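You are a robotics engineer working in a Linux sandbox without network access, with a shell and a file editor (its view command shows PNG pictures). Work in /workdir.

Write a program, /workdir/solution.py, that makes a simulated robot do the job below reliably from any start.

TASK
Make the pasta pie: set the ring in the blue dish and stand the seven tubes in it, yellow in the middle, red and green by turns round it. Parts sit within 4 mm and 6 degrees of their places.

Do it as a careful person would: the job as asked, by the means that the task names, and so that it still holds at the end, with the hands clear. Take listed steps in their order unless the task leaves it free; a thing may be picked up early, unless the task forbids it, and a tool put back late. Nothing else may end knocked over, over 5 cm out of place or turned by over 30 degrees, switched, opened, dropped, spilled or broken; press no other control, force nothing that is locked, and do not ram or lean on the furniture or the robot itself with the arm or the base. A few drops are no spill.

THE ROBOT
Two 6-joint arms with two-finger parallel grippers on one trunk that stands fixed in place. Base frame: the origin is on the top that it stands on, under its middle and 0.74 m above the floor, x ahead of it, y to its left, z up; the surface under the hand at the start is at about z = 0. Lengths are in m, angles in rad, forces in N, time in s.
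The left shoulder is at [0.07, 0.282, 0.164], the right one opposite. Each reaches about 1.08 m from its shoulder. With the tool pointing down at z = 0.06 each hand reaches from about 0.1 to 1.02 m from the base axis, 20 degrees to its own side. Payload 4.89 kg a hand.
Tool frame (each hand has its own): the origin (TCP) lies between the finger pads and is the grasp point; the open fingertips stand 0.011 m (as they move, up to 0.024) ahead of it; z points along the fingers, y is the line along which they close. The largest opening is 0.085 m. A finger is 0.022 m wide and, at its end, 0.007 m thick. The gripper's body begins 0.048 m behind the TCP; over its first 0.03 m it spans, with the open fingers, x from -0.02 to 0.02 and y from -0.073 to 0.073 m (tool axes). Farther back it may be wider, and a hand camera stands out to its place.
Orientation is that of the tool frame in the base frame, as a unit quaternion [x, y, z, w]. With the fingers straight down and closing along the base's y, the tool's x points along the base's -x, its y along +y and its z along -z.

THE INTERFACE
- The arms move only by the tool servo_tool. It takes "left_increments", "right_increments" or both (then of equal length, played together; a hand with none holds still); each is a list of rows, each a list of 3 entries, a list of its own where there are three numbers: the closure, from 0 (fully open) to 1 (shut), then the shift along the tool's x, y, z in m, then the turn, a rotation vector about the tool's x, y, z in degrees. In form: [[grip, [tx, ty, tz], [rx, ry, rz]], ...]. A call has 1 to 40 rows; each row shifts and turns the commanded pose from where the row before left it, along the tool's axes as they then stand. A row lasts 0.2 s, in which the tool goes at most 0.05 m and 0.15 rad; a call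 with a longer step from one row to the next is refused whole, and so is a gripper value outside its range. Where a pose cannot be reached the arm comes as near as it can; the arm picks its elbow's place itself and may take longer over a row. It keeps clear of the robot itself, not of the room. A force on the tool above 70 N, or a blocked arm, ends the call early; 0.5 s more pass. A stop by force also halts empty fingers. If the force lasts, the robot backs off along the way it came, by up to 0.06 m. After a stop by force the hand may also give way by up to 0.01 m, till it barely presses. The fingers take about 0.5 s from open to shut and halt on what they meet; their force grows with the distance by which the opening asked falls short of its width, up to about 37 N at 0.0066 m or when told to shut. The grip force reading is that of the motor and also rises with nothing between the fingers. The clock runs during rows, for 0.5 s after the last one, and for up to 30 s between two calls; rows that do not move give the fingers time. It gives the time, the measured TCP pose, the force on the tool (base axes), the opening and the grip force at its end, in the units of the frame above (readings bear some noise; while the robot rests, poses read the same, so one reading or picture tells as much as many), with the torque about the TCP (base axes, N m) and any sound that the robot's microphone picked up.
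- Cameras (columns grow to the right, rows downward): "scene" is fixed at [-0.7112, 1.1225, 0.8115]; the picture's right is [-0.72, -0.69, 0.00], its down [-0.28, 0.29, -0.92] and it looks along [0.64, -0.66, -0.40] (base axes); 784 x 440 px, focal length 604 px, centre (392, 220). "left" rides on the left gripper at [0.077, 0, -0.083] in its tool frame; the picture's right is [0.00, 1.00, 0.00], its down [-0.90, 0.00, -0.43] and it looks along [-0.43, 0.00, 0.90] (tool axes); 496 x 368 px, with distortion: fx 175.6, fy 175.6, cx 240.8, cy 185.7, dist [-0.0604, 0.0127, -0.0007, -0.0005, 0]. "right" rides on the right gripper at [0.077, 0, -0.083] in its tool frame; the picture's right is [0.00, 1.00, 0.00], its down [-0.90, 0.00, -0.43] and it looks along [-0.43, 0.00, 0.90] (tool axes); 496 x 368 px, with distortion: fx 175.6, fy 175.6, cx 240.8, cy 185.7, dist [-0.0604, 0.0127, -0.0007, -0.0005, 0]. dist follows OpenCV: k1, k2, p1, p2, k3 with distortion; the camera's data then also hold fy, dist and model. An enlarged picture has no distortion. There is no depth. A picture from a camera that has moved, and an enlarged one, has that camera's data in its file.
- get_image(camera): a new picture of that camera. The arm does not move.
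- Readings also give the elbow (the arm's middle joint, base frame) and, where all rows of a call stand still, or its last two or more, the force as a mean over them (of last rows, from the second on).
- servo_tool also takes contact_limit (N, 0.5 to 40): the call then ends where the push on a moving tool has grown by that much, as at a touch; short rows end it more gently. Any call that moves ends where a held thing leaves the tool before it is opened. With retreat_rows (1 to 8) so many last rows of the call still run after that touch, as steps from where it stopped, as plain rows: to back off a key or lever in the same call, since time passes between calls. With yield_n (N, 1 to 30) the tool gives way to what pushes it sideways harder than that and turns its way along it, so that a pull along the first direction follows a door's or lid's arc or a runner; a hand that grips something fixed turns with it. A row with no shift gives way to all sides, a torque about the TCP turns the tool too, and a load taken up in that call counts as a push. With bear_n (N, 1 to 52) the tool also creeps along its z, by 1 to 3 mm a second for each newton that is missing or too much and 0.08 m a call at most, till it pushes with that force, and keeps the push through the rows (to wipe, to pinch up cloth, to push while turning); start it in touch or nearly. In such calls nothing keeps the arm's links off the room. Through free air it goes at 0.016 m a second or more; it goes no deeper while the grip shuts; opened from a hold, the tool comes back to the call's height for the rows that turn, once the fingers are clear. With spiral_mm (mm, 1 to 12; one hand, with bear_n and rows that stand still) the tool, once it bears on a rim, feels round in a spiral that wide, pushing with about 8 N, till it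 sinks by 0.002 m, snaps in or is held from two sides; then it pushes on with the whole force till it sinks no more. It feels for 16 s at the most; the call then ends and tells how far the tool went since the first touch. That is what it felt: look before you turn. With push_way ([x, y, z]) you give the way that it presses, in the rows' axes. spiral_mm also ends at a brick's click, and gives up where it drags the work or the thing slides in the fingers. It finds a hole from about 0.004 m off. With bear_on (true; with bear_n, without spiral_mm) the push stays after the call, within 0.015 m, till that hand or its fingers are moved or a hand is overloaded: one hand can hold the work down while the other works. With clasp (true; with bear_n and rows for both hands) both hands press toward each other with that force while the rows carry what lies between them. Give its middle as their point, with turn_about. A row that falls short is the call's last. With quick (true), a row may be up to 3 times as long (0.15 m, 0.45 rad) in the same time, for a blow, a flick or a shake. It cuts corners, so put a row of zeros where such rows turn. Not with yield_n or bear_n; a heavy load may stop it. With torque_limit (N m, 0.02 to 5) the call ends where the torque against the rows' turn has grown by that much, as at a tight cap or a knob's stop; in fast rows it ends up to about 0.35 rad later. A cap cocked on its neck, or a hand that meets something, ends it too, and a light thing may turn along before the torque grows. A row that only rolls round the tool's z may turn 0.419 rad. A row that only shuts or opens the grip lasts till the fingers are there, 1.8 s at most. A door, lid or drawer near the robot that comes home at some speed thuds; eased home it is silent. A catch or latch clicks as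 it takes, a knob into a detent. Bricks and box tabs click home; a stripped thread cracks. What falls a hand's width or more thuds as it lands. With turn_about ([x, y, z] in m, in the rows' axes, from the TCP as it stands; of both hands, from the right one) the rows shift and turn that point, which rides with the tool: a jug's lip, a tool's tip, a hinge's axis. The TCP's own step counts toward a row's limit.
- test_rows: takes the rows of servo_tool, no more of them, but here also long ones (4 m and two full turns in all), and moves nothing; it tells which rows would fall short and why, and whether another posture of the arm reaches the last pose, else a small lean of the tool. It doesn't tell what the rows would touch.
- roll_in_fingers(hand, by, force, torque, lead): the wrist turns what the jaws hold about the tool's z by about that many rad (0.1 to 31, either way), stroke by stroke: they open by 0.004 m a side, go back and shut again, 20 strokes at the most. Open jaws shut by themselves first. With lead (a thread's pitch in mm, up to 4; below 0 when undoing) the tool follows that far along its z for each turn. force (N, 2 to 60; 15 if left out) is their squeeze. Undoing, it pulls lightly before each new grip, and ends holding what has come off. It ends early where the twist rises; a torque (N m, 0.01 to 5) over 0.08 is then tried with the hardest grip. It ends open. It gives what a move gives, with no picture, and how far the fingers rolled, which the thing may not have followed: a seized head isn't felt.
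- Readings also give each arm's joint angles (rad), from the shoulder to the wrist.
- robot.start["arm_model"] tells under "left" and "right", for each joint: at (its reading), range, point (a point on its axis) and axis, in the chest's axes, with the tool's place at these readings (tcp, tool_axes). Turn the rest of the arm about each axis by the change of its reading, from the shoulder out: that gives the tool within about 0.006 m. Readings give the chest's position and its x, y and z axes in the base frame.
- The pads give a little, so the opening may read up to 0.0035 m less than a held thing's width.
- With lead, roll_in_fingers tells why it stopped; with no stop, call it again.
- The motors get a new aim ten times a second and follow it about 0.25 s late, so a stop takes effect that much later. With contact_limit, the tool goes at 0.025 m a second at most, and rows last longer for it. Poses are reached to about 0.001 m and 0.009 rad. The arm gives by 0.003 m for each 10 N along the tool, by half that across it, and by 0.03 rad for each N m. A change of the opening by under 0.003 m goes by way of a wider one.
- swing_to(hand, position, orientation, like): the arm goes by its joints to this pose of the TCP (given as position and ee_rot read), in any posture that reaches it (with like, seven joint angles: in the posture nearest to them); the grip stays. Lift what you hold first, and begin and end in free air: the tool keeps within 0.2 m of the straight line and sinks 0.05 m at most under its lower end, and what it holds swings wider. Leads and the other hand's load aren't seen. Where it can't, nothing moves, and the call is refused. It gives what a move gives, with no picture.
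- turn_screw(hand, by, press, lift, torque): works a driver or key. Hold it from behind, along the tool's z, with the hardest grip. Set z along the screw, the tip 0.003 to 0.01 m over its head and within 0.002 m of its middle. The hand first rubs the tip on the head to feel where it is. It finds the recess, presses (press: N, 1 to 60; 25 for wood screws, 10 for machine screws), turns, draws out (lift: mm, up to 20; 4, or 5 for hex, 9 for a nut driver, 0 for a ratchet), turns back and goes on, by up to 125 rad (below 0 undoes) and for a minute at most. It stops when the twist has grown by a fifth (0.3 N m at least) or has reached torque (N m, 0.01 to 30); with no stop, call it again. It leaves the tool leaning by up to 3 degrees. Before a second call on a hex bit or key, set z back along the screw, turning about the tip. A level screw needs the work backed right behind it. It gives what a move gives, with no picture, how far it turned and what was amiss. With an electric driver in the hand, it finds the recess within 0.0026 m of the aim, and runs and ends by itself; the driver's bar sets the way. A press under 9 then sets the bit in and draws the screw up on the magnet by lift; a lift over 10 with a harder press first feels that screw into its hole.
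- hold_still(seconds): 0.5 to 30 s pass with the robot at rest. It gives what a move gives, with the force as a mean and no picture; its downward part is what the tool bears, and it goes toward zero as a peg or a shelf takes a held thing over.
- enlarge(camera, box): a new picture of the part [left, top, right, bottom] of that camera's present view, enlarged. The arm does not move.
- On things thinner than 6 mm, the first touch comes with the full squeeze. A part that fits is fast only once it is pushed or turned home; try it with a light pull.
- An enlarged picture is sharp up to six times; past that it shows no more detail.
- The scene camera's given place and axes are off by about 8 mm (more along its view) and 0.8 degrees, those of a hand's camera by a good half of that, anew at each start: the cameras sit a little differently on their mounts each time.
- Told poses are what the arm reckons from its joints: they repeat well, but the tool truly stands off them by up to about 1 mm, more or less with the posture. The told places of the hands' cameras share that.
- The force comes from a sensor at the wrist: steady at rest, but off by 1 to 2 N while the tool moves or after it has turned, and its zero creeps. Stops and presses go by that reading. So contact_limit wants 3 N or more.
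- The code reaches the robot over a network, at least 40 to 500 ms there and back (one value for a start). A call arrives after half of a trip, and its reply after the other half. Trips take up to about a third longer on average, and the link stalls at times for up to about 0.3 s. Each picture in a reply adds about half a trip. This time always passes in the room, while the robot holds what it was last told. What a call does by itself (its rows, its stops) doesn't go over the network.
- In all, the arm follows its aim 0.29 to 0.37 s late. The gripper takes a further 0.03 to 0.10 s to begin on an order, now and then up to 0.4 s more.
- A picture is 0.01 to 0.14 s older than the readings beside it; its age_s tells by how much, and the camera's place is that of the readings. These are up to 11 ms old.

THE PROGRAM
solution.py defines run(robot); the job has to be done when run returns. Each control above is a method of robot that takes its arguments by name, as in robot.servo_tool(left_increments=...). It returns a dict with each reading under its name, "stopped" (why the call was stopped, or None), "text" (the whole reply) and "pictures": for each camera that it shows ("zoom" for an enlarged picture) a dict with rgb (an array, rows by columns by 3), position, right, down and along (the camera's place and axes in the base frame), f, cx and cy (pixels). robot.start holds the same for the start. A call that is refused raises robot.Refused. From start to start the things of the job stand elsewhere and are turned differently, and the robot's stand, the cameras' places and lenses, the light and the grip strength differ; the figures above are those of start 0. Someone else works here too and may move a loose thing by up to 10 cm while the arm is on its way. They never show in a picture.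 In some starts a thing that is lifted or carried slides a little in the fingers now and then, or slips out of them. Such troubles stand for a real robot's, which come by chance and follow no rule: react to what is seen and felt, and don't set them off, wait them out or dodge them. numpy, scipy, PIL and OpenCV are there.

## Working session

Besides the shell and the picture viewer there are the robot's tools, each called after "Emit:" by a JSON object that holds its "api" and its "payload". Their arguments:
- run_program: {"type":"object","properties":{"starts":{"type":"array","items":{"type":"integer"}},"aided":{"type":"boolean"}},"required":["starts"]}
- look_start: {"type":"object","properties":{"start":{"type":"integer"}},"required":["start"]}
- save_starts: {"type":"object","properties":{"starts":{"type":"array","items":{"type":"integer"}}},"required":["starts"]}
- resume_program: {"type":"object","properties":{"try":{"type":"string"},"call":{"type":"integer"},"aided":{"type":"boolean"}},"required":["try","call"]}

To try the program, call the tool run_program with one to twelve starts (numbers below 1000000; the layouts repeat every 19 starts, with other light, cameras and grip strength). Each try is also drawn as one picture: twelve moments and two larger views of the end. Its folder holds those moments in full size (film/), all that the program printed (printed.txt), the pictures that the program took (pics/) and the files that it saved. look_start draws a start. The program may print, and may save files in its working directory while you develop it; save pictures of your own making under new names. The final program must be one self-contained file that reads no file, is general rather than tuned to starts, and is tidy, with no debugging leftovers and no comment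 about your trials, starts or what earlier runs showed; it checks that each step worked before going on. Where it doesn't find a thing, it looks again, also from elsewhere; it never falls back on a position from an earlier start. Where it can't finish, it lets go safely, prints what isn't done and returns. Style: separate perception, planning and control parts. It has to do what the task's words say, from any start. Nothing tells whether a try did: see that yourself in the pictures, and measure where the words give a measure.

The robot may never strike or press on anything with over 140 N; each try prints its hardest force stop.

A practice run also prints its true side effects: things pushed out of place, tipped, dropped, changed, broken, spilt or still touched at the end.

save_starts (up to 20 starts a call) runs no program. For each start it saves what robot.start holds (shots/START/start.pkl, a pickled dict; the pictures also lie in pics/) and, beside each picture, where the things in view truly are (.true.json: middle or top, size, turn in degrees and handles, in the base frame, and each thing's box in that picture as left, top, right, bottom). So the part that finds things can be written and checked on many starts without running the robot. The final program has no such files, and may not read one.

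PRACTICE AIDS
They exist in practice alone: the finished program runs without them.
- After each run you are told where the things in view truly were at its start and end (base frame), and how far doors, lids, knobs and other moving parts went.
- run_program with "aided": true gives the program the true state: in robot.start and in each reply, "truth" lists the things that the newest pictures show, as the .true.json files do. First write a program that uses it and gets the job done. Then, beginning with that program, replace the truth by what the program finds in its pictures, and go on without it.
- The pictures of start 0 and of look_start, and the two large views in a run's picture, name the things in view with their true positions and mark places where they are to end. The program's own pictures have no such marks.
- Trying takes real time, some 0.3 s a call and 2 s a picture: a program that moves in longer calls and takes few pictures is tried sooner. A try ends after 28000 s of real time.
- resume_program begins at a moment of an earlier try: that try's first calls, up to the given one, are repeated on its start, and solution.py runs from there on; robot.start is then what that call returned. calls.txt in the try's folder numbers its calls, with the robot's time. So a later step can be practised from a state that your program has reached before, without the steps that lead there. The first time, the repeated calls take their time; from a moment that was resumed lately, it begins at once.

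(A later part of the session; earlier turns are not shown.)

Emit:
{"api": "run_program", "payload": {"starts": [0,1,2,3,4,5,6,7,8,9], "aided": true}}

```text
start 0: the program ran to its end; ended at 75 s after 54 calls; force stops 0; side effects: none; picture: runs/005_start0/film.png
truly, at the start (base frame, m): baking ring middle [0.314, 0.337, 0.017], turned -62.0 degrees; filled pasta tube middle [0.432, -0.274, 0.034], turned 38.0 degrees; filled pasta tube middle [0.426, 0.208, 0.024], turned -54.0 degrees; filled pasta tube middle [0.436, 0.087, 0.024], turned 171.0 degrees; filled pasta tube middle [0.265, -0.26, 0.024], turned -78.0 degrees; filled pasta tube middle [0.409, -0.206, 0.034], turned 39.0 degrees; filled pasta tube middle [0.289, -0.362, 0.024], turned 166.0 degrees; leaflet middle [0.64, -0.119, 0.133], turned -87.0 degrees; floured board middle [0.413, -0.237, 0.005], turned -84.0 degrees
truly, at the end (base frame, m): baking ring middle [0.314, 0.337, 0.017], turned -62.0 degrees; filled pasta tube middle [0.432, -0.274, 0.034], turned 38.0 degrees; filled pasta tube middle [0.426, 0.208, 0.024], turned -54.0 degrees; filled pasta tube middle [0.436, 0.087, 0.024], turned 171.0 degrees; filled pasta tube middle [0.265, -0.26, 0.024], turned -78.0 degrees; filled pasta tube middle [0.297, 0.064, 0.034], turned -177.0 degrees; filled pasta tube middle [0.409, -0.206, 0.034], turned 39.0 degrees; filled pasta tube middle [0.289, -0.362, 0.024], turned 166.0 degrees; floured board middle [0.413, -0.237, 0.005], turned -84.0 degrees; leaflet middle [0.64, -0.119, 0.133], turned -87.0 degrees; iron pie dish middle [0.355, -0.089, 0.009], turned -90.0 degrees; floured board middle [0.315, 0.076, 0.005], turned -88.0 degrees
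 -0.0888  0.1199] err [ 0.7  0.2 -0.1] [-0.03 -0.16  0.05] F [-5.0, 0.2, -3.9] None w 0.0853 0.1
move left t 25.1 [ 0.3555 -0.0889  0.1196] err [ 0.5  0.1 -0.4] [ 0.23  0.   -0.23] F [0.3, 0.1, 0.1] None w 0.0853 0.0
move left t 29.1 [ 0.3555 -0.0889  0.1194] err [ 0.5  0.1 -0.6] [-0.03  0.32 -0.02] F [5.3, 0.7, 4.2] None w 0.0853 0.2
move left t 32.8 [ 0.3544 -0.0886  0.2006] err [-0.6  0.4  0.6] [-0.34 -0.11  0.  ] F [0.0, 0.4, -0.5] None w 0.0853 0.0
move left t 35.3 [0.4249 0.2082 0.1305] err [-1.1  0.2  0.5] [-0.11  0.    0.11] F [0.3, -0.1, 0.0] None w 0.0853 0.0
move left t 37.2 [0.4361 0.0868 0.1289] err [ 0.1 -0.2 -1.1] [0.34 0.11 0.11] F [0.4, 0.6, -0.2] None w 0.0853 0.2
move left t 39.3 [0.2973 0.0645 0.1302] err [0.3 0.5 0.2] [-0.11 -0.11  0.11] F [0.4, 0.7, 0.5] None w 0.0853 0.0
move left t 41.3 [0.2972 0.0646 0.2996] err [-0.1  0.1 -0.4] [-0.11 -0.   -0.  ] F [0.0, 0.8, -0.4] None w 0.0853 0.1
move left t 43.6 [0.4406 0.299  0.3606] err [ 0.6 -1.   0.6] [-0.15  0.06 -0.21] F [-0.1, 0.6, 1.4] None w 0.0853 0.1
move right t 45.6 [ 0.2994 -0.1001  0.3003] err [-0.6 -0.1  0.3] [-0.22  0.07  0.05] F [1.1, -0.8, -0.1] None w 0.0853 0.1
move right t 47.8 [ 0.3552 -0.0885  0.2608] err [0.2 0.5 0.8] [ 0.23 -0.23  0.11] F [-0.6, 0.6, 0.2] None w 0.0853 0.0
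move right t 49.9 [ 0.3559 -0.0193  0.1395] err [ 0.9 -0.3 -0.5] [ 0.   -0.11  0.11] F [-0.3, -0.6, -0.2] None w 0.0853 0.1
move right t 52.0 [ 0.3537 -0.1585  0.1394] err [-1.3  0.5 -0.6] [-0.11  0.23 -0.34] F [0.5, 0.0, 0.3] None w 0.0853 0.0
move right t 56.2 [ 0.3549 -0.0896  0.1196] err [-0.1 -0.6 -0.4] [ 0.41 -0.01 -0.05] F [3.6, -4.8, -3.0] None w 0.0853 0.1
move right t 60.3 [ 0.3551 -0.0895  0.1201] err [ 0.1 -0.5  0.1] [0.   0.11 0.23] F [-0.2, -0.1, -0.4] None w 0.0853 0.1
move right t 64.2 [ 0.3551 -0.0896  0.1199] err [ 0.1 -0.6 -0.1] [-0.25 -0.06  0.02] F [-3.3, 4.7, 2.3] None w 0.0853 0.1
move right t 68.0 [ 0.3549 -0.089   0.2006] err [-0.1  0.   0.6] [-0.11 -0.23 -0.34] F [-0.1, -0.1, -0.5] None w 0.0853 0.0
move right t 70.0 [ 0.4329 -0.2738  0.1298] err [ 0.9  0.2 -0.2] [0.23 0.34 0.34] F [0.2, 0.5, 0.5] None w 0.0853 0.2
move right t 71.8 [ 0.4089 -0.2062  0.1299] err [-0.1 -0.2 -0.1] [-0.34 -0.11 -0.34] F [0.3, -0.5, -0.2] None w 0.0853 0.0
move right t 73.7 [ 0.4083 -0.207   0.2995] err [-0.6 -0.8 -0.5] [ 0.11 -0.11  0.  ] F [0.1, 0.3, -0.3] None w 0.0853 0.1
move right t 75.2 [ 0.441  -0.2991  0.3603] err [1.  0.9 0.3] [ 0.36 -0.17  0.06] F [0.4, -0.2, 0.4] None w 0.0853 0.1

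start 1: the program ran to its end; ended at 86 s after 58 calls; force stops 0; side effects: none; picture: runs/005_start1/film.png
truly, at the start (base frame, m): baking ring middle [0.351, 0.245, 0.017], turned 79.0 degrees; filled pasta tube middle [0.401, -0.389, 0.024], turned -48.0 degrees; filled pasta tube middle [0.317, 0.097, 0.034], turned 46.0 degrees; filled pasta tube middle [0.433, 0.02, 0.024], turned 158.0 degrees; filled pasta tube middle [0.345, -0.286, 0.034], turned 121.0 degrees; filled pasta tube middle [0.244, 0.067, 0.034], turned 171.0 degrees; filled pasta tube middle [0.498, -0.29, 0.024], turned 175.0 degrees; filled pasta tube middle [0.441, -0.333, 0.024], turned -2.0 degrees; leaflet middle [0.622, -0.023, 0.133], turned -83.0 degrees; floured board middle [0.307, 0.081, 0.005], turned -90.0 degrees; floured board middle [0.332, -0.255, 0.005], turned -97.0 degrees; iron pie dish middle [0.355, -0.089, 0.009], turned -90.0 degrees
truly, at the end (base frame, m): baking ring middle [0.351, 0.245, 0.017], turned 79.0 degrees; filled pasta tube middle [0.401, -0.389, 0.024], turned -48.0 degrees; filled pasta tube middle [0.317, 0.097, 0.034], turned 46.0 degrees; filled pasta tube middle [0.433, 0.02, 0.024], turned 158.0 degrees; filled pasta tube middle [0.345, -0.286, 0.034], turned 121.0 degrees; filled pasta tube middle [0.244, 0.067, 0.034], turned 171.0 degrees; filled pasta tube middle [0.498, -0.29, 0.024], turned 175.0 degrees; filled pasta tube middle [0.441, -0.333, 0.024], turned -2.0 degrees; floured board middle [0.332, -0.255, 0.005], turned -97.0 degrees; iron pie dish middle [0.355, -0.089, 0.009], turned -90.0 degrees; leaflet middle [0.622, -0.023, 0.133], turned -83.0 degrees; floured board middle [0.307, 0.081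, 0.005], turned -90.0 degrees
e left t 30.4 [ 0.3557 -0.0888  0.1196] err [ 0.7  0.2 -0.4] [-0.01  0.16 -0.18] F [-2.8, -3.5, -3.7] None w 0.0852 0.0
move left t 34.4 [ 0.3555 -0.0889  0.2005] err [0.5 0.1 0.5] [-0.23  0.    0.23] F [0.0, 0.1, -0.3] None w 0.0852 0.0
move left t 37.1 [0.351  0.2455 0.1302] err [0.  0.5 0.2] [ 0.11  0.23 -0.23] F [-0.6, -0.5, -0.5] None w 0.0852 0.1
move left t 39.5 [0.317  0.0966 0.1305] err [ 0.  -0.4  0.5] [ 0.    0.   -0.23] F [-0.2, 0.0, 0.2] None w 0.0852 0.1
move left t 41.9 [0.4341 0.0205 0.1301] err [1.1 0.5 0.1] [-0.11  0.11  0.34] F [-0.7, -0.1, -0.5] None w 0.0852 0.0
move left t 44.4 [0.2433 0.0678 0.1296] err [-0.7  0.8 -0.4] [-0.11 -0.23 -0.11] F [0.5, -0.5, -0.9] None w 0.0852 0.0
move left t 46.5 [0.2435 0.0668 0.2999] err [ 0.2 -1.  -0.1] [-0.11 -0.11 -0.11] F [-0.1, 0.1, -0.4] None w 0.0852 0.0
move left t 48.9 [0.4388 0.3005 0.3604] err [-1.2  0.5  0.4] [ 0.13 -0.05  0.1 ] F [0.1, -0.2, -0.2] None w 0.0852 0.1
move right t 51.0 [ 0.2999 -0.0992  0.3   ] err [-0.1  0.8  0. ] [ 0.   -0.04  0.  ] F [0.6, 0.8, -0.5] None w 0.0852 0.0
move right t 53.3 [ 0.3549 -0.0892  0.2608] err [-0.1 -0.2  0.8] [0.23 0.   0.  ] F [-0.4, 0.4, -0.4] None w 0.0852 0.0
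move right t 55.7 [ 0.3556 -0.0191  0.1391] err [ 0.6 -0.1 -0.9] [0. 0. 0.] F [-0.1, 0.4, -0.4] None w 0.0852 0.1
move right t 58.1 [ 0.3547 -0.1588  0.14  ] err [-0.3  0.2  0. ] [0.11 0.   0.  ] F [-0.1, 0.6, -0.4] None w 0.0852 0.0
move right t 62.4 [ 0.3548 -0.0893  0.1206] err [-0.2 -0.3  0.6] [-0.44  0.17 -0.05] F [-1.5, -3.7, 0.0] None w 0.0852 0.1
move right t 66.8 [ 0.3548 -0.0897  0.12  ] err [-0.2 -0.7  0. ] [ 0.34 -0.11 -0.11] F [-0.6, 0.4, -0.2] None w 0.0852 0.2
move right t 71.0 [ 0.355  -0.0885  0.1208] err [0.  0.5 0.8] [-0.25 -0.06  0.18] F [0.9, 3.8, 0.4] None w 0.0852 0.1
move right t 75.0 [ 0.3549 -0.0891  0.1995] err [-0.1 -0.1 -0.5] [0.   0.   0.11] F [0.0, 0.0, -0.5] None w 0.0852 0.0
move right t 77.5 [ 0.4002 -0.389   0.13  ] err [-0.8  0.   0. ] [0. 0. 0.] F [0.2, 0.2, -0.2] None w 0.0852 0.0
move right t 79.7 [ 0.3458 -0.2856  0.1303] err [0.8 0.4 0.3] [-0.11 -0.11  0.  ] F [0.1, 0.2, -0.2] None w 0.0852 0.1
move right t 81.8 [ 0.4406 -0.3341  0.1297] err [-0.4 -1.1 -0.3] [0.   0.11 0.  ] F [0.4, 0.6, -0.5] None w 0.0852 0.1
move right t 83.9 [ 0.4405 -0.3341  0.2998] err [-0.1  0.  -0.2] [ 0.   -0.11  0.  ] F [-0.5, 0.5, -0.4] None w 0.0852 0.1
move right t 85.5 [ 0.4406 -0.2998  0.3607] err [0.6 0.2 0.7] [ 0.13 -0.17  0.1 ] F [-0.3, 0.6, -0.7] None w 0.0852 0.0

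start 2: the program ran to its end; ended at 70 s after 56 calls; force stops 0; side effects: none; picture: runs/005_start2/film.png
truly, at the start (base frame, m): baking ring middle [0.418, 0.327, 0.017], turned -89.0 degrees; filled pasta tube middle [0.275, -0.258, 0.034], turned 72.0 degrees; filled pasta tube middle [0.234, 0.134, 0.024], turned 122.0 degrees; filled pasta tube middle [0.409, -0.013, 0.015], turned -5.0 degrees; filled pasta tube middle [0.21, -0.12, 0.024], turned -93.0 degrees; filled pasta tube middle [0.224, -0.053, 0.024], turned 124.0 degrees; filled pasta tube middle [0.438, -0.214, 0.024], turned 58.0 degrees; filled pasta tube middle [0.211, -0.318, 0.034], turned -80.0 degrees; leaflet middle [0.619, 0.007, 0.133], turned -79.0 degrees; floured board middle [0.381, 0.111, 0.005], turned -101.0 degrees; iron pie dish middle [0.355, -0.089, 0.009], turned -90.0 degrees; floured board middle [0.24, -0.281, 0.005], turned -80.0 degrees
truly, at the end (base frame, m): baking ring middle [0.418, 0.327, 0.017], turned -89.0 degrees; filled pasta tube middle [0.275, -0.258, 0.034], turned 72.0 degrees; filled pasta tube middle [0.234, 0.134, 0.024], turned 122.0 degrees; filled pasta tube middle [0.409, -0.013, 0.015], turned -5.0 degrees; filled pasta tube middle [0.21, -0.12, 0.024], turned -93.0 degrees; filled pasta tube middle [0.224, -0.053, 0.024], turned 124.0 degrees; filled pasta tube middle [0.438, -0.214, 0.024], turned 58.0 degrees; filled pasta tube middle [0.211, -0.318, 0.034], turned -80.0 degrees; floured board middle [0.381, 0.111, 0.005], turned -101.0 degrees; floured board middle [0.24, -0.281, 0.005], turned -80.0 degrees; iron pie dish middle [0.355, -0.089, 0.009], turned -90.0 degrees; leaflet middle [0.619, 0.007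, 0.133], turned -79.0 degrees
-0.2  0. ] [ 0.   -0.23  0.23] F [0.0, -0.1, 1.0] None w 0.0852 0.0
move left t 24.4 [ 0.3547 -0.089   0.1203] err [-0.3  0.   0.3] [ 0.06  0.25 -0.18] F [-0.7, 2.2, 1.6] None w 0.0852 0.1
move left t 27.9 [ 0.3547 -0.0891  0.1995] err [-0.3 -0.1 -0.5] [-0.11 -0.11 -0.34] F [0.4, -0.2, 0.8] None w 0.0852 0.2
move left t 30.8 [0.4168 0.3273 0.1324] err [-1.2  0.3  2.4] [ 0.11 -0.11  0.34] F [-0.5, -0.2, 0.2] None w 0.0852 0.1
move left t 33.0 [0.2326 0.1343 0.1301] err [-1.4  0.3  0.1] [ 0.34  0.   -0.23] F [-0.5, -0.1, 0.2] None w 0.0852 0.1
move left t 34.7 [0.2329 0.1353 0.2993] err [ 0.3  1.  -0.7] [-0.23 -0.11 -0.  ] F [-0.2, -0.2, -0.4] None w 0.0852 0.0
move left t 36.8 [0.4404 0.3007 0.3591] err [ 0.4  0.7 -0.9] [-0.13  0.19 -0.1 ] F [-0.7, 1.0, -0.8] None w 0.0852 0.1
move right t 39.0 [ 0.2992 -0.1013  0.3003] err [-0.8 -1.3  0.3] [-0.29 -0.04  0.3 ] F [-0.7, -0.5, 0.7] None w 0.0852 0.1
move right t 40.8 [ 0.3547 -0.0884  0.2598] err [-0.3  0.6 -0.2] [0.46 0.34 0.  ] F [-0.6, -0.5, 0.2] None w 0.0852 0.1
move right t 42.6 [ 0.356  -0.0199  0.1391] err [ 1.  -0.9 -0.9] [-0.11  0.    0.  ] F [-0.2, -0.2, 0.2] None w 0.0852 0.1
move right t 44.5 [ 0.3542 -0.1592  0.1399] err [-0.8 -0.2 -0.1] [ 0.   -0.11  0.  ] F [-0.3, 0.2, -0.3] None w 0.0852 0.1
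move right t 48.3 [ 0.3548 -0.0889  0.1208] err [-0.2  0.1  0.8] [-0.48 -0.08 -0.05] F [1.7, -2.6, 3.1] None w 0.0852 0.1
move right t 52.4 [ 0.3552 -0.0889  0.1196] err [ 0.2  0.1 -0.4] [ 0.23  0.23 -0.11] F [0.1, 0.0, 0.0] None w 0.0852 0.0
move right t 56.0 [ 0.3549 -0.089   0.1191] err [-0.1  0.  -0.9] [ 0.31 -0.19  0.34] F [-1.2, 1.9, -3.0] None w 0.0852 0.0
move right t 59.5 [ 0.3554 -0.0887  0.2   ] err [0.4 0.3 0. ] [-0.34 -0.11 -0.11] F [0.3, 0.1, -0.5] None w 0.0852 0.1
move right t 61.0 [ 0.4091 -0.0129  0.1293] err [ 0.1  0.1 -0.7] [ 0.    0.34 -0.11] F [-0.1, -0.2, -0.1] None w 0.0852 0.1
move right t 63.2 [ 0.2097 -0.1206  0.13  ] err [-0.3 -0.6  0. ] [ 0.11  0.23 -0.23] F [0.1, -0.1, -0.2] None w 0.0852 0.1
move right t 64.7 [ 0.2232 -0.0528  0.1297] err [-0.8  0.2 -0.3] [ 0.   -0.46  0.46] F [-0.2, -0.3, -0.2] None w 0.0852 0.0
move right t 66.9 [ 0.4384 -0.2154  0.1299] err [ 0.4 -1.4 -0.1] [ 0.11  0.11 -0.11] F [0.0, 0.4, -0.5] None w 0.0852 0.1
move right t 68.6 [ 0.4377 -0.2141  0.3002] err [-0.7  1.3  0.2] [-0.11 -0.11 -0.  ] F [-0.3, -0.1, -0.4] None w 0.0852 0.2
move right t 69.9 [ 0.4399 -0.2995  0.36  ] err [-0.1  0.5  0. ] [-0.04 -0.17 -0.23] F [-0.4, 0.0, 0.1] None w 0.0852 0.1

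start 3: the program ran to its end; ended at 60 s after 48 calls; force stops 0; side effects: none; picture: runs/005_start3/film.png
truly, at the start (base frame, m): baking ring middle [0.304, 0.29, 0.017], turned -44.0 degrees; filled pasta tube middle [0.26, -0.341, 0.024], turned 78.0 degrees; filled pasta tube middle [0.263, 0.161, 0.034], turned 81.0 degrees; filled pasta tube middle [0.351, -0.028, 0.024], turned 108.0 degrees; filled pasta tube middle [0.2, -0.225, 0.034], turned -98.0 degrees; filled pasta tube middle [0.137, -0.098, 0.024], turned 95.0 degrees; filled pasta tube middle [0.264, -0.215, 0.024], turned -50.0 degrees; filled pasta tube middle [0.179, -0.331, 0.034], turned 159.0 degrees; leaflet middle [0.522, -0.084, 0.133], turned -83.0 degrees; floured board middle [0.275, 0.108, 0.005], turned -98.0 degrees; iron pie dish middle [0.255, -0.089, 0.009], turned -90.0 degrees
truly, at the end (base frame, m): baking ring middle [0.304, 0.29, 0.017], turned -44.0 degrees; filled pasta tube middle [0.26, -0.341, 0.024], turned 78.0 degrees; filled pasta tube middle [0.263, 0.161, 0.034], turned 81.0 degrees; filled pasta tube middle [0.351, -0.028, 0.024], turned 108.0 degrees; filled pasta tube middle [0.2, -0.225, 0.034], turned -98.0 degrees; filled pasta tube middle [0.137, -0.098, 0.024], turned 95.0 degrees; filled pasta tube middle [0.264, -0.215, 0.024], turned -50.0 degrees; filled pasta tube middle [0.179, -0.331, 0.034], turned 159.0 degrees; leaflet middle [0.522, -0.084, 0.133], turned -83.0 degrees; floured board middle [0.275, 0.108, 0.005], turned -98.0 degrees
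2559 -0.0894  0.2606] err [ 0.9 -0.4  0.6] [0.   0.   0.23] F [-0.3, 0.5, 0.6] None w 0.0853 0.0
move left t 11.2 [ 0.255  -0.0189  0.1391] err [ 0.   0.1 -0.9] [-0.23  0.23 -0.34] F [-0.3, 0.2, 0.9] None w 0.0853 0.0
move left t 13.1 [ 0.2558 -0.1596  0.1399] err [ 0.8 -0.6 -0.1] [ 0.   -0.34  0.11] F [-0.3, 0.4, 0.7] None w 0.0853 0.1
move left t 16.8 [ 0.2542 -0.0888  0.1208] err [-0.8  0.2  0.8] [0.06 0.32 0.05] F [-3.1, -2.7, 3.0] None w 0.0853 0.0
move left t 20.5 [ 0.2551 -0.0892  0.1198] err [ 0.1 -0.2 -0.2] [-0.23 -0.11 -0.23] F [0.1, 0.2, 0.8] None w 0.0853 0.1
move left t 24.1 [ 0.2551 -0.0891  0.1193] err [ 0.1 -0.1 -0.7] [ 0.26 -0.22  0.39] F [2.8, 2.4, -1.6] None w 0.0853 0.0
move left t 27.4 [ 0.2554 -0.0891  0.2   ] err [ 0.4 -0.1  0. ] [-0.23  0.23 -0.11] F [-0.2, -0.5, 0.6] None w 0.0853 0.1
move left t 29.5 [0.2633 0.1607 0.1309] err [ 0.3 -0.3  0.9] [0.34 0.23 0.  ] F [0.3, 0.0, 0.2] None w 0.0853 0.0
move left t 31.0 [0.2621 0.1611 0.2999] err [-1.2  0.4 -0.1] [-0.23 -0.46 -0.  ] F [0.2, 0.4, 0.2] None w 0.0853 0.0
move left t 33.0 [0.4402 0.3002 0.3602] err [0.2 0.2 0.2] [ 0.23  0.42 -0.04] F [-0.6, 0.0, 0.9] None w 0.0853 0.1
move right t 34.9 [ 0.2992 -0.0996  0.2987] err [-0.8  0.4 -1.3] [-0.22 -0.04  0.05] F [-0.2, 0.5, 0.2] None w 0.0853 0.0
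move right t 36.6 [ 0.2562 -0.0893  0.2605] err [ 1.2 -0.3  0.5] [ 0.23 -0.11  0.  ] F [0.5, 0.3, -0.2] None w 0.0853 0.1
move right t 38.4 [ 0.2538 -0.0185  0.1397] err [-1.2  0.5 -0.3] [0.   0.23 0.  ] F [-0.1, 0.0, -0.1] None w 0.0853 0.0
move right t 40.1 [ 0.2546 -0.1587  0.1402] err [-0.4  0.3  0.2] [0.23 0.23 0.  ] F [-0.4, 0.3, -1.1] None w 0.0853 0.0
move right t 43.9 [ 0.2555 -0.0893  0.1203] err [ 0.5 -0.3  0.3] [ 0.06 -0.32  0.2 ] F [-4.5, 0.0, -5.5] None w 0.0853 0.0
move right t 47.6 [ 0.2554 -0.0896  0.1199] err [ 0.4 -0.6 -0.1] [-0.11  0.   -0.23] F [-0.4, -0.4, 0.1] None w 0.0853 0.0
move right t 51.1 [ 0.2557 -0.0891  0.1196] err [ 0.7 -0.1 -0.4] [-0.18 -0.15  0.02] F [4.5, -0.2, 4.8] None w 0.0853 0.1
move right t 54.5 [ 0.2552 -0.089   0.2006] err [0.2 0.  0.6] [0.23 0.23 0.11] F [-0.3, 0.6, -0.4] None w 0.0853 0.0
move right t 56.0 [ 0.3515 -0.0286  0.1302] err [ 0.5 -0.6  0.2] [-0.11 -0.11  0.  ] F [-0.3, 0.0, -0.4] None w 0.0853 0.1
move right t 57.5 [ 0.3507 -0.0287  0.2999] err [-0.8 -0.1 -0.1] [ 0.23 -0.23 -0.11] F [0.2, 0.3, -0.1] None w 0.0853 0.0
move right t 59.6 [ 0.4409 -0.2993  0.3605] err [0.9 0.7 0.5] [-0.04  0.19 -0.23] F [0.3, 0.2, -0.7] None w 0.0853 0.0

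start 4: the program ran to its end; ended at 80 s after 50 calls; force stops 0; side effects: none; picture: runs/005_start4/film.png
truly, at the start (base frame, m): baking ring middle [0.216, 0.276, 0.017], turned -121.0 degrees; filled pasta tube middle [0.515, -0.303, 0.024], turned 150.0 degrees; filled pasta tube middle [0.152, -0.008, 0.024], turned -80.0 degrees; filled pasta tube middle [0.405, -0.015, 0.015], turned -171.0 degrees; filled pasta tube middle [0.325, -0.171, 0.015], turned 15.0 degrees; filled pasta tube middle [0.219, -0.086, 0.024], turned 111.0 degrees; filled pasta tube middle [0.456, -0.166, 0.024], turned 121.0 degrees; filled pasta tube middle [0.244, -0.224, 0.024], turned 113.0 degrees; leaflet middle [0.605, -0.046, 0.133], turned -95.0 degrees; floured board middle [0.38, 0.094, 0.005], turned -82.0 degrees; floured board middle [0.355, -0.264, 0.005], turned -90.0 degrees
truly, at the end (base frame, m): baking ring middle [0.216, 0.276, 0.017], turned -121.0 degrees; filled pasta tube middle [0.515, -0.303, 0.024], turned 150.0 degrees; filled pasta tube middle [0.152, -0.008, 0.024], turned -80.0 degrees; filled pasta tube middle [0.405, -0.015, 0.015], turned -171.0 degrees; filled pasta tube middle [0.325, -0.171, 0.015], turned 15.0 degrees; filled pasta tube middle [0.219, -0.086, 0.024], turned 111.0 degrees; filled pasta tube middle [0.456, -0.166, 0.024], turned 121.0 degrees; filled pasta tube middle [0.244, -0.224, 0.024], turned 113.0 degrees; floured board middle [0.355, -0.264, 0.005], turned -90.0 degrees; leaflet middle [0.605, -0.046, 0.133], turned -95.0 degrees; floured board middle [0.38, 0.094, 0.005], turned -82.0 degrees; iron pie dish middle [0.355, -0.089, 0.009], turned -90.0 degrees
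[ 0.8 -0.3 -0.2] [-0.11  0.    0.23] F [0.2, -0.2, 0.6] None w 0.0852 0.0
move left t 19.9 [ 0.3539 -0.1591  0.1397] err [-1.1 -0.1 -0.3] [ 0.11  0.   -0.34] F [0.3, -0.5, -0.1] None w 0.0852 0.0
move left t 24.4 [ 0.3552 -0.0894  0.1203] err [ 0.2 -0.4  0.3] [-0.38  0.15  0.3 ] F [1.8, -2.6, -1.4] None w 0.0852 0.1
move left t 28.9 [ 0.3548 -0.0895  0.12  ] err [-0.2 -0.5  0. ] [ 0.46 -0.11 -0.23] F [1.0, -1.0, -0.3] None w 0.0852 0.0
move left t 33.2 [ 0.355  -0.0895  0.1201] err [ 0.  -0.5  0.1] [-0.32 -0.03  0.14] F [-0.6, 0.0, 0.7] None w 0.0852 0.1
move left t 37.3 [ 0.3551 -0.0891  0.1994] err [ 0.1 -0.1 -0.6] [0.23 0.11 0.  ] F [0.1, -0.7, -0.1] None w 0.0852 0.1
move left t 38.9 [ 0.3548 -0.0887  0.2998] err [-0.3  0.4 -0.2] [-0.11 -0.11 -0.  ] F [0.1, -0.5, 0.1] None w 0.0852 0.0
move left t 41.7 [0.4397 0.2998 0.3601] err [-0.3 -0.2  0.1] [-0.13 -0.17 -0.1 ] F [0.8, -0.5, -0.7] None w 0.0852 0.1
move right t 43.9 [ 0.2997 -0.1008  0.3006] err [-0.3 -0.8  0.6] [-0.22 -0.04  0.05] F [-1.0, -1.4, 0.4] None w 0.0852 0.1
move right t 46.4 [ 0.3552 -0.0877  0.2604] err [0.2 1.3 0.4] [ 0.11  0.   -0.11] F [-0.4, -0.6, -0.2] None w 0.0852 0.0
move right t 48.9 [ 0.3549 -0.0191  0.1397] err [-0.1 -0.1 -0.3] [ 0.11  0.   -0.11] F [-0.3, -0.2, 0.1] None w 0.0852 0.1
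move right t 51.4 [ 0.3552 -0.1588  0.1394] err [ 0.2  0.2 -0.6] [ 0.23  0.   -0.11] F [-0.5, 0.0, -0.1] None w 0.0852 0.1
move right t 55.9 [ 0.3552 -0.089   0.1205] err [0.2 0.  0.5] [-0.07 -0.09  0.2 ] F [-3.0, -1.7, 1.5] None w 0.0852 0.1
move right t 60.4 [ 0.3556 -0.0889  0.1206] err [0.6 0.1 0.6] [-0.34  0.23 -0.11] F [-0.6, -0.5, 0.0] None w 0.0852 0.1
move right t 64.7 [ 0.3556 -0.0888  0.1203] err [0.6 0.2 0.3] [ 0.07 -0.09  0.18] F [2.5, 1.1, -1.4] None w 0.0852 0.1
move right t 68.8 [ 0.3548 -0.0892  0.1997] err [-0.2 -0.2 -0.3] [ 0.11 -0.23  0.34] F [0.0, 0.0, -0.5] None w 0.0852 0.0
move right t 70.6 [ 0.4051 -0.0156  0.1294] err [ 0.1 -0.6 -0.6] [ 0.    0.23 -0.34] F [-0.6, -0.7, 0.1] None w 0.0852 0.0
move right t 73.1 [ 0.3252 -0.1707  0.1303] err [0.2 0.3 0.3] [0.   0.   0.34] F [-0.4, 0.3, -0.1] None w 0.0852 0.1
move right t 75.6 [ 0.2193 -0.0861  0.1292] err [ 0.3 -0.1 -0.8] [ 0.   -0.23 -0.34] F [0.0, -0.2, -0.6] None w 0.0852 0.1
move right t 77.9 [ 0.2199 -0.0865  0.3006] err [ 0.6 -0.4  0.6] [ 0.23 -0.    0.12] F [-0.4, 0.1, -0.2] None w 0.0852 0.0
move right t 80.3 [ 0.4409 -0.2987  0.3599] err [ 0.9  1.3 -0.1] [-0.11  0.19  0.02] F [-0.7, -0.6, 0.1] None w 0.0852 0.2

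start 5: the program ran to its end; ended at 92 s after 56 calls; force stops 0; side effects: none; picture: runs/005_start5/film.png
truly, at the start (base frame, m): baking ring middle [0.178, 0.287, 0.017], turned 61.0 degrees; filled pasta tube middle [0.368, -0.322, 0.034], turned 30.0 degrees; filled pasta tube middle [0.249, 0.096, 0.024], turned -62.0 degrees; filled pasta tube middle [0.387, 0.153, 0.034], turned 138.0 degrees; filled pasta tube middle [0.219, -0.034, 0.024], turned -176.0 degrees; filled pasta tube middle [0.391, 0.053, 0.034], turned -162.0 degrees; filled pasta tube middle [0.356, -0.193, 0.015], turned 177.0 degrees; filled pasta tube middle [0.223, -0.202, 0.024], turned -170.0 degrees; leaflet middle [0.621, -0.161, 0.133], turned -92.0 degrees; iron pie dish middle [0.355, -0.089, 0.009], turned -90.0 degrees; floured board middle [0.328, -0.279, 0.005], turned -99.0 degrees; floured board middle [0.372, 0.104, 0.005], turned -77.0 degrees
truly, at the end (base frame, m): baking ring middle [0.178, 0.287, 0.017], turned 61.0 degrees; filled pasta tube middle [0.368, -0.322, 0.034], turned 30.0 degrees; filled pasta tube middle [0.249, 0.096, 0.024], turned -62.0 degrees; filled pasta tube middle [0.387, 0.153, 0.034], turned 138.0 degrees; filled pasta tube middle [0.219, -0.034, 0.024], turned -176.0 degrees; filled pasta tube middle [0.391, 0.053, 0.034], turned -162.0 degrees; filled pasta tube middle [0.356, -0.193, 0.015], turned 177.0 degrees; filled pasta tube middle [0.223, -0.202, 0.024], turned -170.0 degrees; leaflet middle [0.621, -0.161, 0.133], turned -92.0 degrees; floured board middle [0.328, -0.279, 0.005], turned -99.0 degrees; floured board middle [0.372, 0.104, 0.005], turned -77.0 degrees; iron pie dish middle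 [0.355, -0.089, 0.009], turned -90.0 degrees
.1299] err [-0.4 -0.5 -0.1] [0. 0. 0.] F [0.1, 0.3, -0.7] None w 0.0853 0.0
  EX {'head pan, tilt': [0.384, 1.194]}
move left t 49.0 [0.3908 0.0536 0.2997] err [ 0.2  1.1 -0.3] [-0.11 -0.11  0.  ] F [0.6, 0.1, -1.0] None w 0.0853 0.1
  EX {'head pan, tilt': [0.384, 1.194]}
move left t 51.2 [0.4404 0.2993 0.3604] err [ 0.4 -0.7  0.4] [-0.1   0.06  0.13] F [0.2, -0.8, -0.9] None w 0.0853 0.1
  EX {'head pan, tilt': [0.384, 1.194]}
move right t 53.5 [ 0.299  -0.1003  0.2997] err [-1.  -0.3 -0.3] [-0.04 -0.04  0.36] F [-1.2, -0.5, 0.0] None w 0.0853 0.2
  EX {'head pan, tilt': [0.384, 1.194]}
move right t 56.1 [ 0.3549 -0.0894  0.2604] err [-0.1 -0.4  0.4] [ 0.23  0.11 -0.11] F [-0.5, -0.4, 0.2] None w 0.0853 0.1
  EX {'head pan, tilt': [0.384, 1.194]}
move right t 58.8 [ 0.3557 -0.0195  0.1394] err [ 0.7 -0.5 -0.6] [ 0.   -0.11 -0.11] F [-0.4, -0.3, 0.6] None w 0.0853 0.2
  EX {'head pan, tilt': [0.384, 1.194]}
move right t 61.4 [ 0.3545 -0.1591  0.1405] err [-0.5 -0.1  0.5] [-0.23  0.23 -0.11] F [-0.5, 0.1, 0.2] None w 0.0853 0.0
  EX {'head pan, tilt': [0.384, 1.194]}
move right t 66.0 [ 0.355  -0.0885  0.1206] err [0.  0.5 0.6] [-0.03  0.16  0.11] F [2.4, -1.2, -4.8] None w 0.0853 0.0
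  EX {'head pan, tilt': [0.384, 1.194]}
move right t 70.7 [ 0.3554 -0.0884  0.1209] err [0.4 0.6 0.9] [ 0.   -0.34  0.23] F [-0.2, -0.1, 0.4] None w 0.0853 0.1
  EX {'head pan, tilt': [0.384, 1.194]}
move right t 75.1 [ 0.3548 -0.0892  0.1195] err [-0.2 -0.2 -0.5] [ 0.31 -0.19 -0.14] F [-2.7, 1.5, 4.5] None w 0.0853 0.1
  EX {'head pan, tilt': [0.384, 1.194]}
move right t 79.3 [ 0.3548 -0.0889  0.2002] err [-0.2  0.1  0.2] [-0.23  0.11 -0.11] F [0.1, 0.4, -0.2] None w 0.0853 0.0
  EX {'head pan, tilt': [0.384, 1.194]}
move right t 81.8 [ 0.3681 -0.322   0.1288] err [ 0.1  0.  -1.2] [ 0.    0.11 -0.11] F [-0.4, 0.2, 0.3] None w 0.0853 0.0
  EX {'head pan, tilt': [0.384, 1.194]}
move right t 85.2 [ 0.2176 -0.0341  0.1309] err [-1.4 -0.1  0.9] [-0.11  0.   -0.11] F [-0.3, 0.0, 0.3] None w 0.0853 0.0
  EX {'head pan, tilt': [0.384, 1.194]}
move right t 88.0 [ 0.3572 -0.1926  0.1291] err [ 1.2  0.4 -0.9] [ 0.34 -0.11  0.46] F [-0.2, 0.4, 0.0] None w 0.0853 0.1
  EX {'head pan, tilt': [0.384, 1.194]}
move right t 90.5 [ 0.3582 -0.1923  0.2996] err [ 1.   0.3 -0.4] [ 0.11  0.12 -0.11] F [-0.2, -0.1, -0.3] None w 0.0853 0.1
  EX {'head pan, tilt': [0.384, 1.194]}
move right t 92.3 [ 0.439  -0.2992  0.361 ] err [-1.   0.8  1. ] [-0.13 -0.17 -0.1 ] F [-0.9, 0.2, 0.1] None w 0.0853 0.1

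start 6: the program ran to its end; ended at 78 s after 54 calls; force stops 0; side effects: none; picture: runs/005_start6/film.png
truly, at the start (base frame, m): baking ring middle [0.348, 0.313, 0.017], turned 24.0 degrees; filled pasta tube middle [0.424, -0.395, 0.024], turned 157.0 degrees; filled pasta tube middle [0.171, -0.012, 0.024], turned 52.0 degrees; filled pasta tube middle [0.379, 0.054, 0.034], turned -167.0 degrees; filled pasta tube middle [0.244, -0.217, 0.015], turned -91.0 degrees; filled pasta tube middle [0.25, -0.11, 0.024], turned 116.0 degrees; filled pasta tube middle [0.421, -0.184, 0.034], turned -168.0 degrees; filled pasta tube middle [0.184, -0.248, 0.024], turned 98.0 degrees; leaflet middle [0.605, -0.037, 0.133], turned -83.0 degrees; floured board middle [0.367, -0.241, 0.005], turned -83.0 degrees; floured board middle [0.377, 0.099, 0.005], turned -110.0 degrees; iron pie dish middle [0.355, -0.089, 0.009], turned -90.0 degrees
truly, at the end (base frame, m): baking ring middle [0.348, 0.313, 0.017], turned 24.0 degrees; filled pasta tube middle [0.424, -0.395, 0.024], turned 157.0 degrees; filled pasta tube middle [0.171, -0.012, 0.024], turned 52.0 degrees; filled pasta tube middle [0.379, 0.054, 0.034], turned -167.0 degrees; filled pasta tube middle [0.244, -0.217, 0.015], turned -91.0 degrees; filled pasta tube middle [0.25, -0.11, 0.024], turned 116.0 degrees; filled pasta tube middle [0.421, -0.184, 0.034], turned -168.0 degrees; filled pasta tube middle [0.184, -0.248, 0.024], turned 98.0 degrees; floured board middle [0.367, -0.241, 0.005], turned -83.0 degrees; floured board middle [0.377, 0.099, 0.005], turned -110.0 degrees; leaflet middle [0.605, -0.037, 0.133], turned -83.0 degrees; iron pie dish middle [0.355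, -0.089, 0.009], turned -90.0 degrees
2 [0.3782 0.0533 0.1296] err [-0.8 -0.7 -0.4] [ 0.23 -0.11 -0.23] F [-0.4, 0.1, 0.3] None w 0.0853 0.0
  EX {'head pan, tilt': [0.349, 0.96]}
move left t 40.1 [0.3783 0.0542 0.3001] err [0.1 0.9 0.1] [-0.11 -0.11 -0.  ] F [-0.4, 0.4, -0.1] None w 0.0853 0.1
  EX {'head pan, tilt': [0.349, 0.96]}
move left t 42.2 [0.4401 0.3003 0.3597] err [ 0.1  0.3 -0.3] [-0.08  0.19  0.24] F [-0.1, 0.0, -1.1] None w 0.0853 0.0
  EX {'head pan, tilt': [0.349, 0.96]}
move right t 44.2 [ 0.2999 -0.0998  0.2998] err [-0.1  0.2 -0.2] [-0.42 -0.04  0.21] F [0.3, 0.6, 1.4] None w 0.0853 0.0
  EX {'head pan, tilt': [0.349, 0.96]}
move right t 46.3 [ 0.3555 -0.0893  0.2607] err [ 0.5 -0.3  0.7] [ 0.46  0.34 -0.34] F [-0.5, -0.9, 0.4] None w 0.0853 0.0
  EX {'head pan, tilt': [0.349, 0.96]}
move right t 48.4 [ 0.3553 -0.0197  0.1388] err [ 0.3 -0.7 -1.2] [-0.23 -0.23  0.23] F [-0.2, -1.2, -0.1] None w 0.0853 0.0
  EX {'head pan, tilt': [0.349, 0.96]}
move right t 50.5 [ 0.3544 -0.1582  0.1398] err [-0.6  0.8 -0.2] [ 0.23  0.   -0.23] F [-0.7, 0.1, 0.0] None w 0.0853 0.0
  EX {'head pan, tilt': [0.349, 0.96]}
move right t 54.7 [ 0.3548 -0.0887  0.1206] err [-0.2  0.3  0.6] [ 0.09 -0.07 -0.05] F [-2.9, -1.1, -0.4] None w 0.0853 0.0
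  EX {'head pan, tilt': [0.349, 0.96]}
move right t 58.8 [ 0.355  -0.0886  0.1204] err [0.  0.4 0.4] [-0.34  0.11  0.23] F [0.3, -0.5, -0.4] None w 0.0853 0.1
  EX {'head pan, tilt': [0.349, 0.96]}
move right t 62.8 [ 0.3552 -0.089   0.1203] err [0.2 0.  0.3] [0.18 0.15 0.18] F [2.2, 0.5, 0.4] None w 0.0853 0.1
  EX {'head pan, tilt': [0.349, 0.96]}
move right t 66.5 [ 0.3549 -0.0892  0.2   ] err [-0.1 -0.2  0. ] [ 0.34 -0.23 -0.46] F [-0.7, -0.1, -0.5] None w 0.0853 0.0
  EX {'head pan, tilt': [0.349, 0.96]}
move right t 69.1 [ 0.4245 -0.3956  0.1313] err [ 0.5 -0.6  1.3] [-0.34  0.11  0.  ] F [-0.3, 0.0, 0.7] None w 0.0853 0.0
  EX {'head pan, tilt': [0.349, 0.96]}
move right t 72.0 [ 0.2498 -0.1102  0.1299] err [-0.2 -0.2 -0.1] [-0.11  0.11  0.  ] F [0.1, -0.1, 0.0] None w 0.0853 0.2
  EX {'head pan, tilt': [0.349, 0.96]}
move right t 74.3 [ 0.4213 -0.1839  0.1305] err [0.3 0.1 0.5] [0.   0.23 0.  ] F [-0.1, -0.4, 0.4] None w 0.0853 0.1
  EX {'head pan, tilt': [0.349, 0.96]}
move right t 76.2 [ 0.4201 -0.1841  0.2998] err [-1.2 -0.2 -0.2] [ 0.   -0.23  0.  ] F [0.6, 0.0, -0.4] None w 0.0853 0.1
  EX {'head pan, tilt': [0.349, 0.96]}
move right t 77.7 [ 0.4402 -0.3001  0.36  ] err [ 0.2 -0.1  0. ] [ 0.38 -0.28  0.17] F [0.3, 0.4, 1.4] None w 0.0853 0.2

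start 7: the program ran to its end; ended at 65 s after 48 calls; force stops 0; side effects: none; picture: runs/005_start7/film.png
truly, at the start (base frame, m): baking ring middle [0.205, 0.283, 0.017], turned 119.0 degrees; filled pasta tube middle [0.312, -0.298, 0.034], turned 59.0 degrees; filled pasta tube middle [0.147, -0.007, 0.024], turned -6.0 degrees; filled pasta tube middle [0.364, 0.038, 0.034], turned 80.0 degrees; filled pasta tube middle [0.166, -0.306, 0.015], turned 118.0 degrees; filled pasta tube middle [0.19, -0.066, 0.024], turned -166.0 degrees; filled pasta tube middle [0.291, -0.229, 0.034], turned -87.0 degrees; filled pasta tube middle [0.432, -0.426, 0.024], turned -78.0 degrees; leaflet middle [0.586, -0.051, 0.133], turned -79.0 degrees; floured board middle [0.362, 0.083, 0.005], turned -86.0 degrees; iron pie dish middle [0.355, -0.089, 0.009], turned -90.0 degrees
truly, at the end (base frame, m): baking ring middle [0.205, 0.283, 0.017], turned 119.0 degrees; filled pasta tube middle [0.312, -0.298, 0.034], turned 59.0 degrees; filled pasta tube middle [0.147, -0.007, 0.024], turned -6.0 degrees; filled pasta tube middle [0.364, 0.038, 0.034], turned 80.0 degrees; filled pasta tube middle [0.166, -0.306, 0.015], turned 118.0 degrees; filled pasta tube middle [0.19, -0.066, 0.024], turned -166.0 degrees; filled pasta tube middle [0.291, -0.229, 0.034], turned -87.0 degrees; filled pasta tube middle [0.432, -0.426, 0.024], turned -78.0 degrees; leaflet middle [0.586, -0.051, 0.133], turned -79.0 degrees; floured board middle [0.256, -0.258, 0.005], turned -69.0 degrees; iron pie dish middle [0.355, -0.089, 0.009], turned -90.0 degrees; floured board middle [0.362, 0.083, 0.005], turned -86.0 degrees
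.9 [ 0.3554 -0.0885  0.2607] err [0.4 0.5 0.7] [-0.34  0.23  0.34] F [-0.7, 1.1, 0.5] None w 0.0852 0.0
move left t 12.8 [ 0.3558 -0.0185  0.1402] err [0.8 0.5 0.2] [-0.11 -0.23 -0.23] F [-0.4, -0.3, 0.8] None w 0.0852 0.0
move left t 14.8 [ 0.3547 -0.1596  0.1385] err [-0.3 -0.6 -1.5] [ 0.23  0.11 -0.11] F [-0.4, 0.5, 0.3] None w 0.0852 0.0
move left t 18.8 [ 0.3546 -0.0887  0.1209] err [-0.4  0.3  0.9] [0.   0.   0.05] F [2.6, 2.1, -3.0] None w 0.0852 0.2
move left t 22.8 [ 0.3548 -0.0892  0.1199] err [-0.2 -0.2 -0.1] [0.23 0.   0.23] F [-0.5, 0.6, 0.0] None w 0.0852 0.0
move left t 26.6 [ 0.355  -0.0893  0.1196] err [ 0.  -0.3 -0.4] [-0.07 -0.09 -0.18] F [-2.7, -2.1, 3.7] None w 0.0852 0.0
move left t 30.1 [ 0.3553 -0.0886  0.2003] err [0.3 0.4 0.3] [-0.46 -0.11 -0.23] F [-0.6, 0.2, -0.2] None w 0.0852 0.1
move left t 31.9 [0.3631 0.0381 0.1305] err [-0.9  0.1  0.5] [-0.11  0.34 -0.11] F [0.0, -0.1, 0.9] None w 0.0852 0.1
move left t 33.6 [0.3621 0.0376 0.2999] err [-1.  -0.5 -0.1] [ 0.34 -0.57 -0.  ] F [-0.1, -0.4, 0.6] None w 0.0852 0.1
move left t 35.8 [0.4392 0.2999 0.36  ] err [-0.8 -0.1  0. ] [-0.15  0.19  0.49] F [0.5, -0.7, 0.5] None w 0.0852 0.1
move right t 37.8 [ 0.2996 -0.0999  0.2997] err [-0.4  0.1 -0.3] [-0.11 -0.04  0.02] F [0.0, 0.3, -0.6] None w 0.0852 0.0
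move right t 39.8 [ 0.355  -0.0889  0.2608] err [0.  0.1 0.8] [ 0.11  0.23 -0.11] F [0.1, 0.6, -0.2] None w 0.0852 0.1
move right t 41.8 [ 0.3552 -0.0198  0.1399] err [ 0.2 -0.8 -0.1] [0.11 0.11 0.  ] F [-0.2, 0.4, 0.1] None w 0.0852 0.0
move right t 43.8 [ 0.3547 -0.1583  0.1403] err [-0.3  0.7  0.3] [-0.23 -0.23  0.  ] F [-0.2, 0.4, -0.3] None w 0.0852 0.2
move right t 47.7 [ 0.355  -0.0892  0.1203] err [ 0.  -0.2  0.3] [-0.09  0.07 -0.05] F [-2.3, 1.5, 1.6] None w 0.0852 0.0
move right t 51.7 [ 0.355  -0.0893  0.12  ] err [ 0.  -0.3  0. ] [0. 0. 0.] F [-0.8, 0.5, 0.1] None w 0.0852 0.1
move right t 55.5 [ 0.3551 -0.0891  0.1207] err [ 0.1 -0.1  0.7] [0.09 0.07 0.34] F [3.0, 0.1, -2.1] None w 0.0852 0.0
move right t 59.1 [ 0.3553 -0.0891  0.1994] err [ 0.3 -0.1 -0.6] [ 0.34  0.   -0.23] F [-0.1, 0.4, -0.9] None w 0.0852 0.0
move right t 61.6 [ 0.4327 -0.4262  0.1313] err [ 0.7 -0.2  1.3] [-0.11 -0.11  0.34] F [-1.0, 0.4, -0.5] None w 0.0852 0.1
move right t 63.4 [ 0.4331 -0.4261  0.3007] err [0.4 0.1 0.7] [ 0.   -0.11  0.  ] F [-1.1, 0.9, 0.4] None w 0.0852 0.1
move right t 65.0 [ 0.4405 -0.2999  0.3592] err [ 0.5  0.1 -0.8] [-0.24  0.19 -0.08] F [0.2, 0.8, -0.1] None w 0.0852 0.0

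start 8: the program ran to its end; ended at 69 s after 54 calls; force stops 0; side effects: none; picture: runs/005_start8/film.png
truly, at the start (base frame, m): baking ring middle [0.408, 0.368, 0.017], turned 123.0 degrees; filled pasta tube middle [0.491, -0.366, 0.015], turned 84.0 degrees; filled pasta tube middle [0.245, 0.187, 0.015], turned 174.0 degrees; filled pasta tube middle [0.338, 0.079, 0.034], turned 59.0 degrees; filled pasta tube middle [0.378, -0.311, 0.034], turned 40.0 degrees; filled pasta tube middle [0.228, 0.101, 0.034], turned 148.0 degrees; filled pasta tube middle [0.457, -0.285, 0.024], turned -103.0 degrees; filled pasta tube middle [0.281, -0.188, 0.024], turned -61.0 degrees; leaflet middle [0.628, -0.131, 0.133], turned -86.0 degrees; floured board middle [0.371, -0.309, 0.005], turned -90.0 degrees; floured board middle [0.279, 0.086, 0.005], turned -91.0 degrees; iron pie dish middle [0.355, -0.089, 0.009], turned -90.0 degrees
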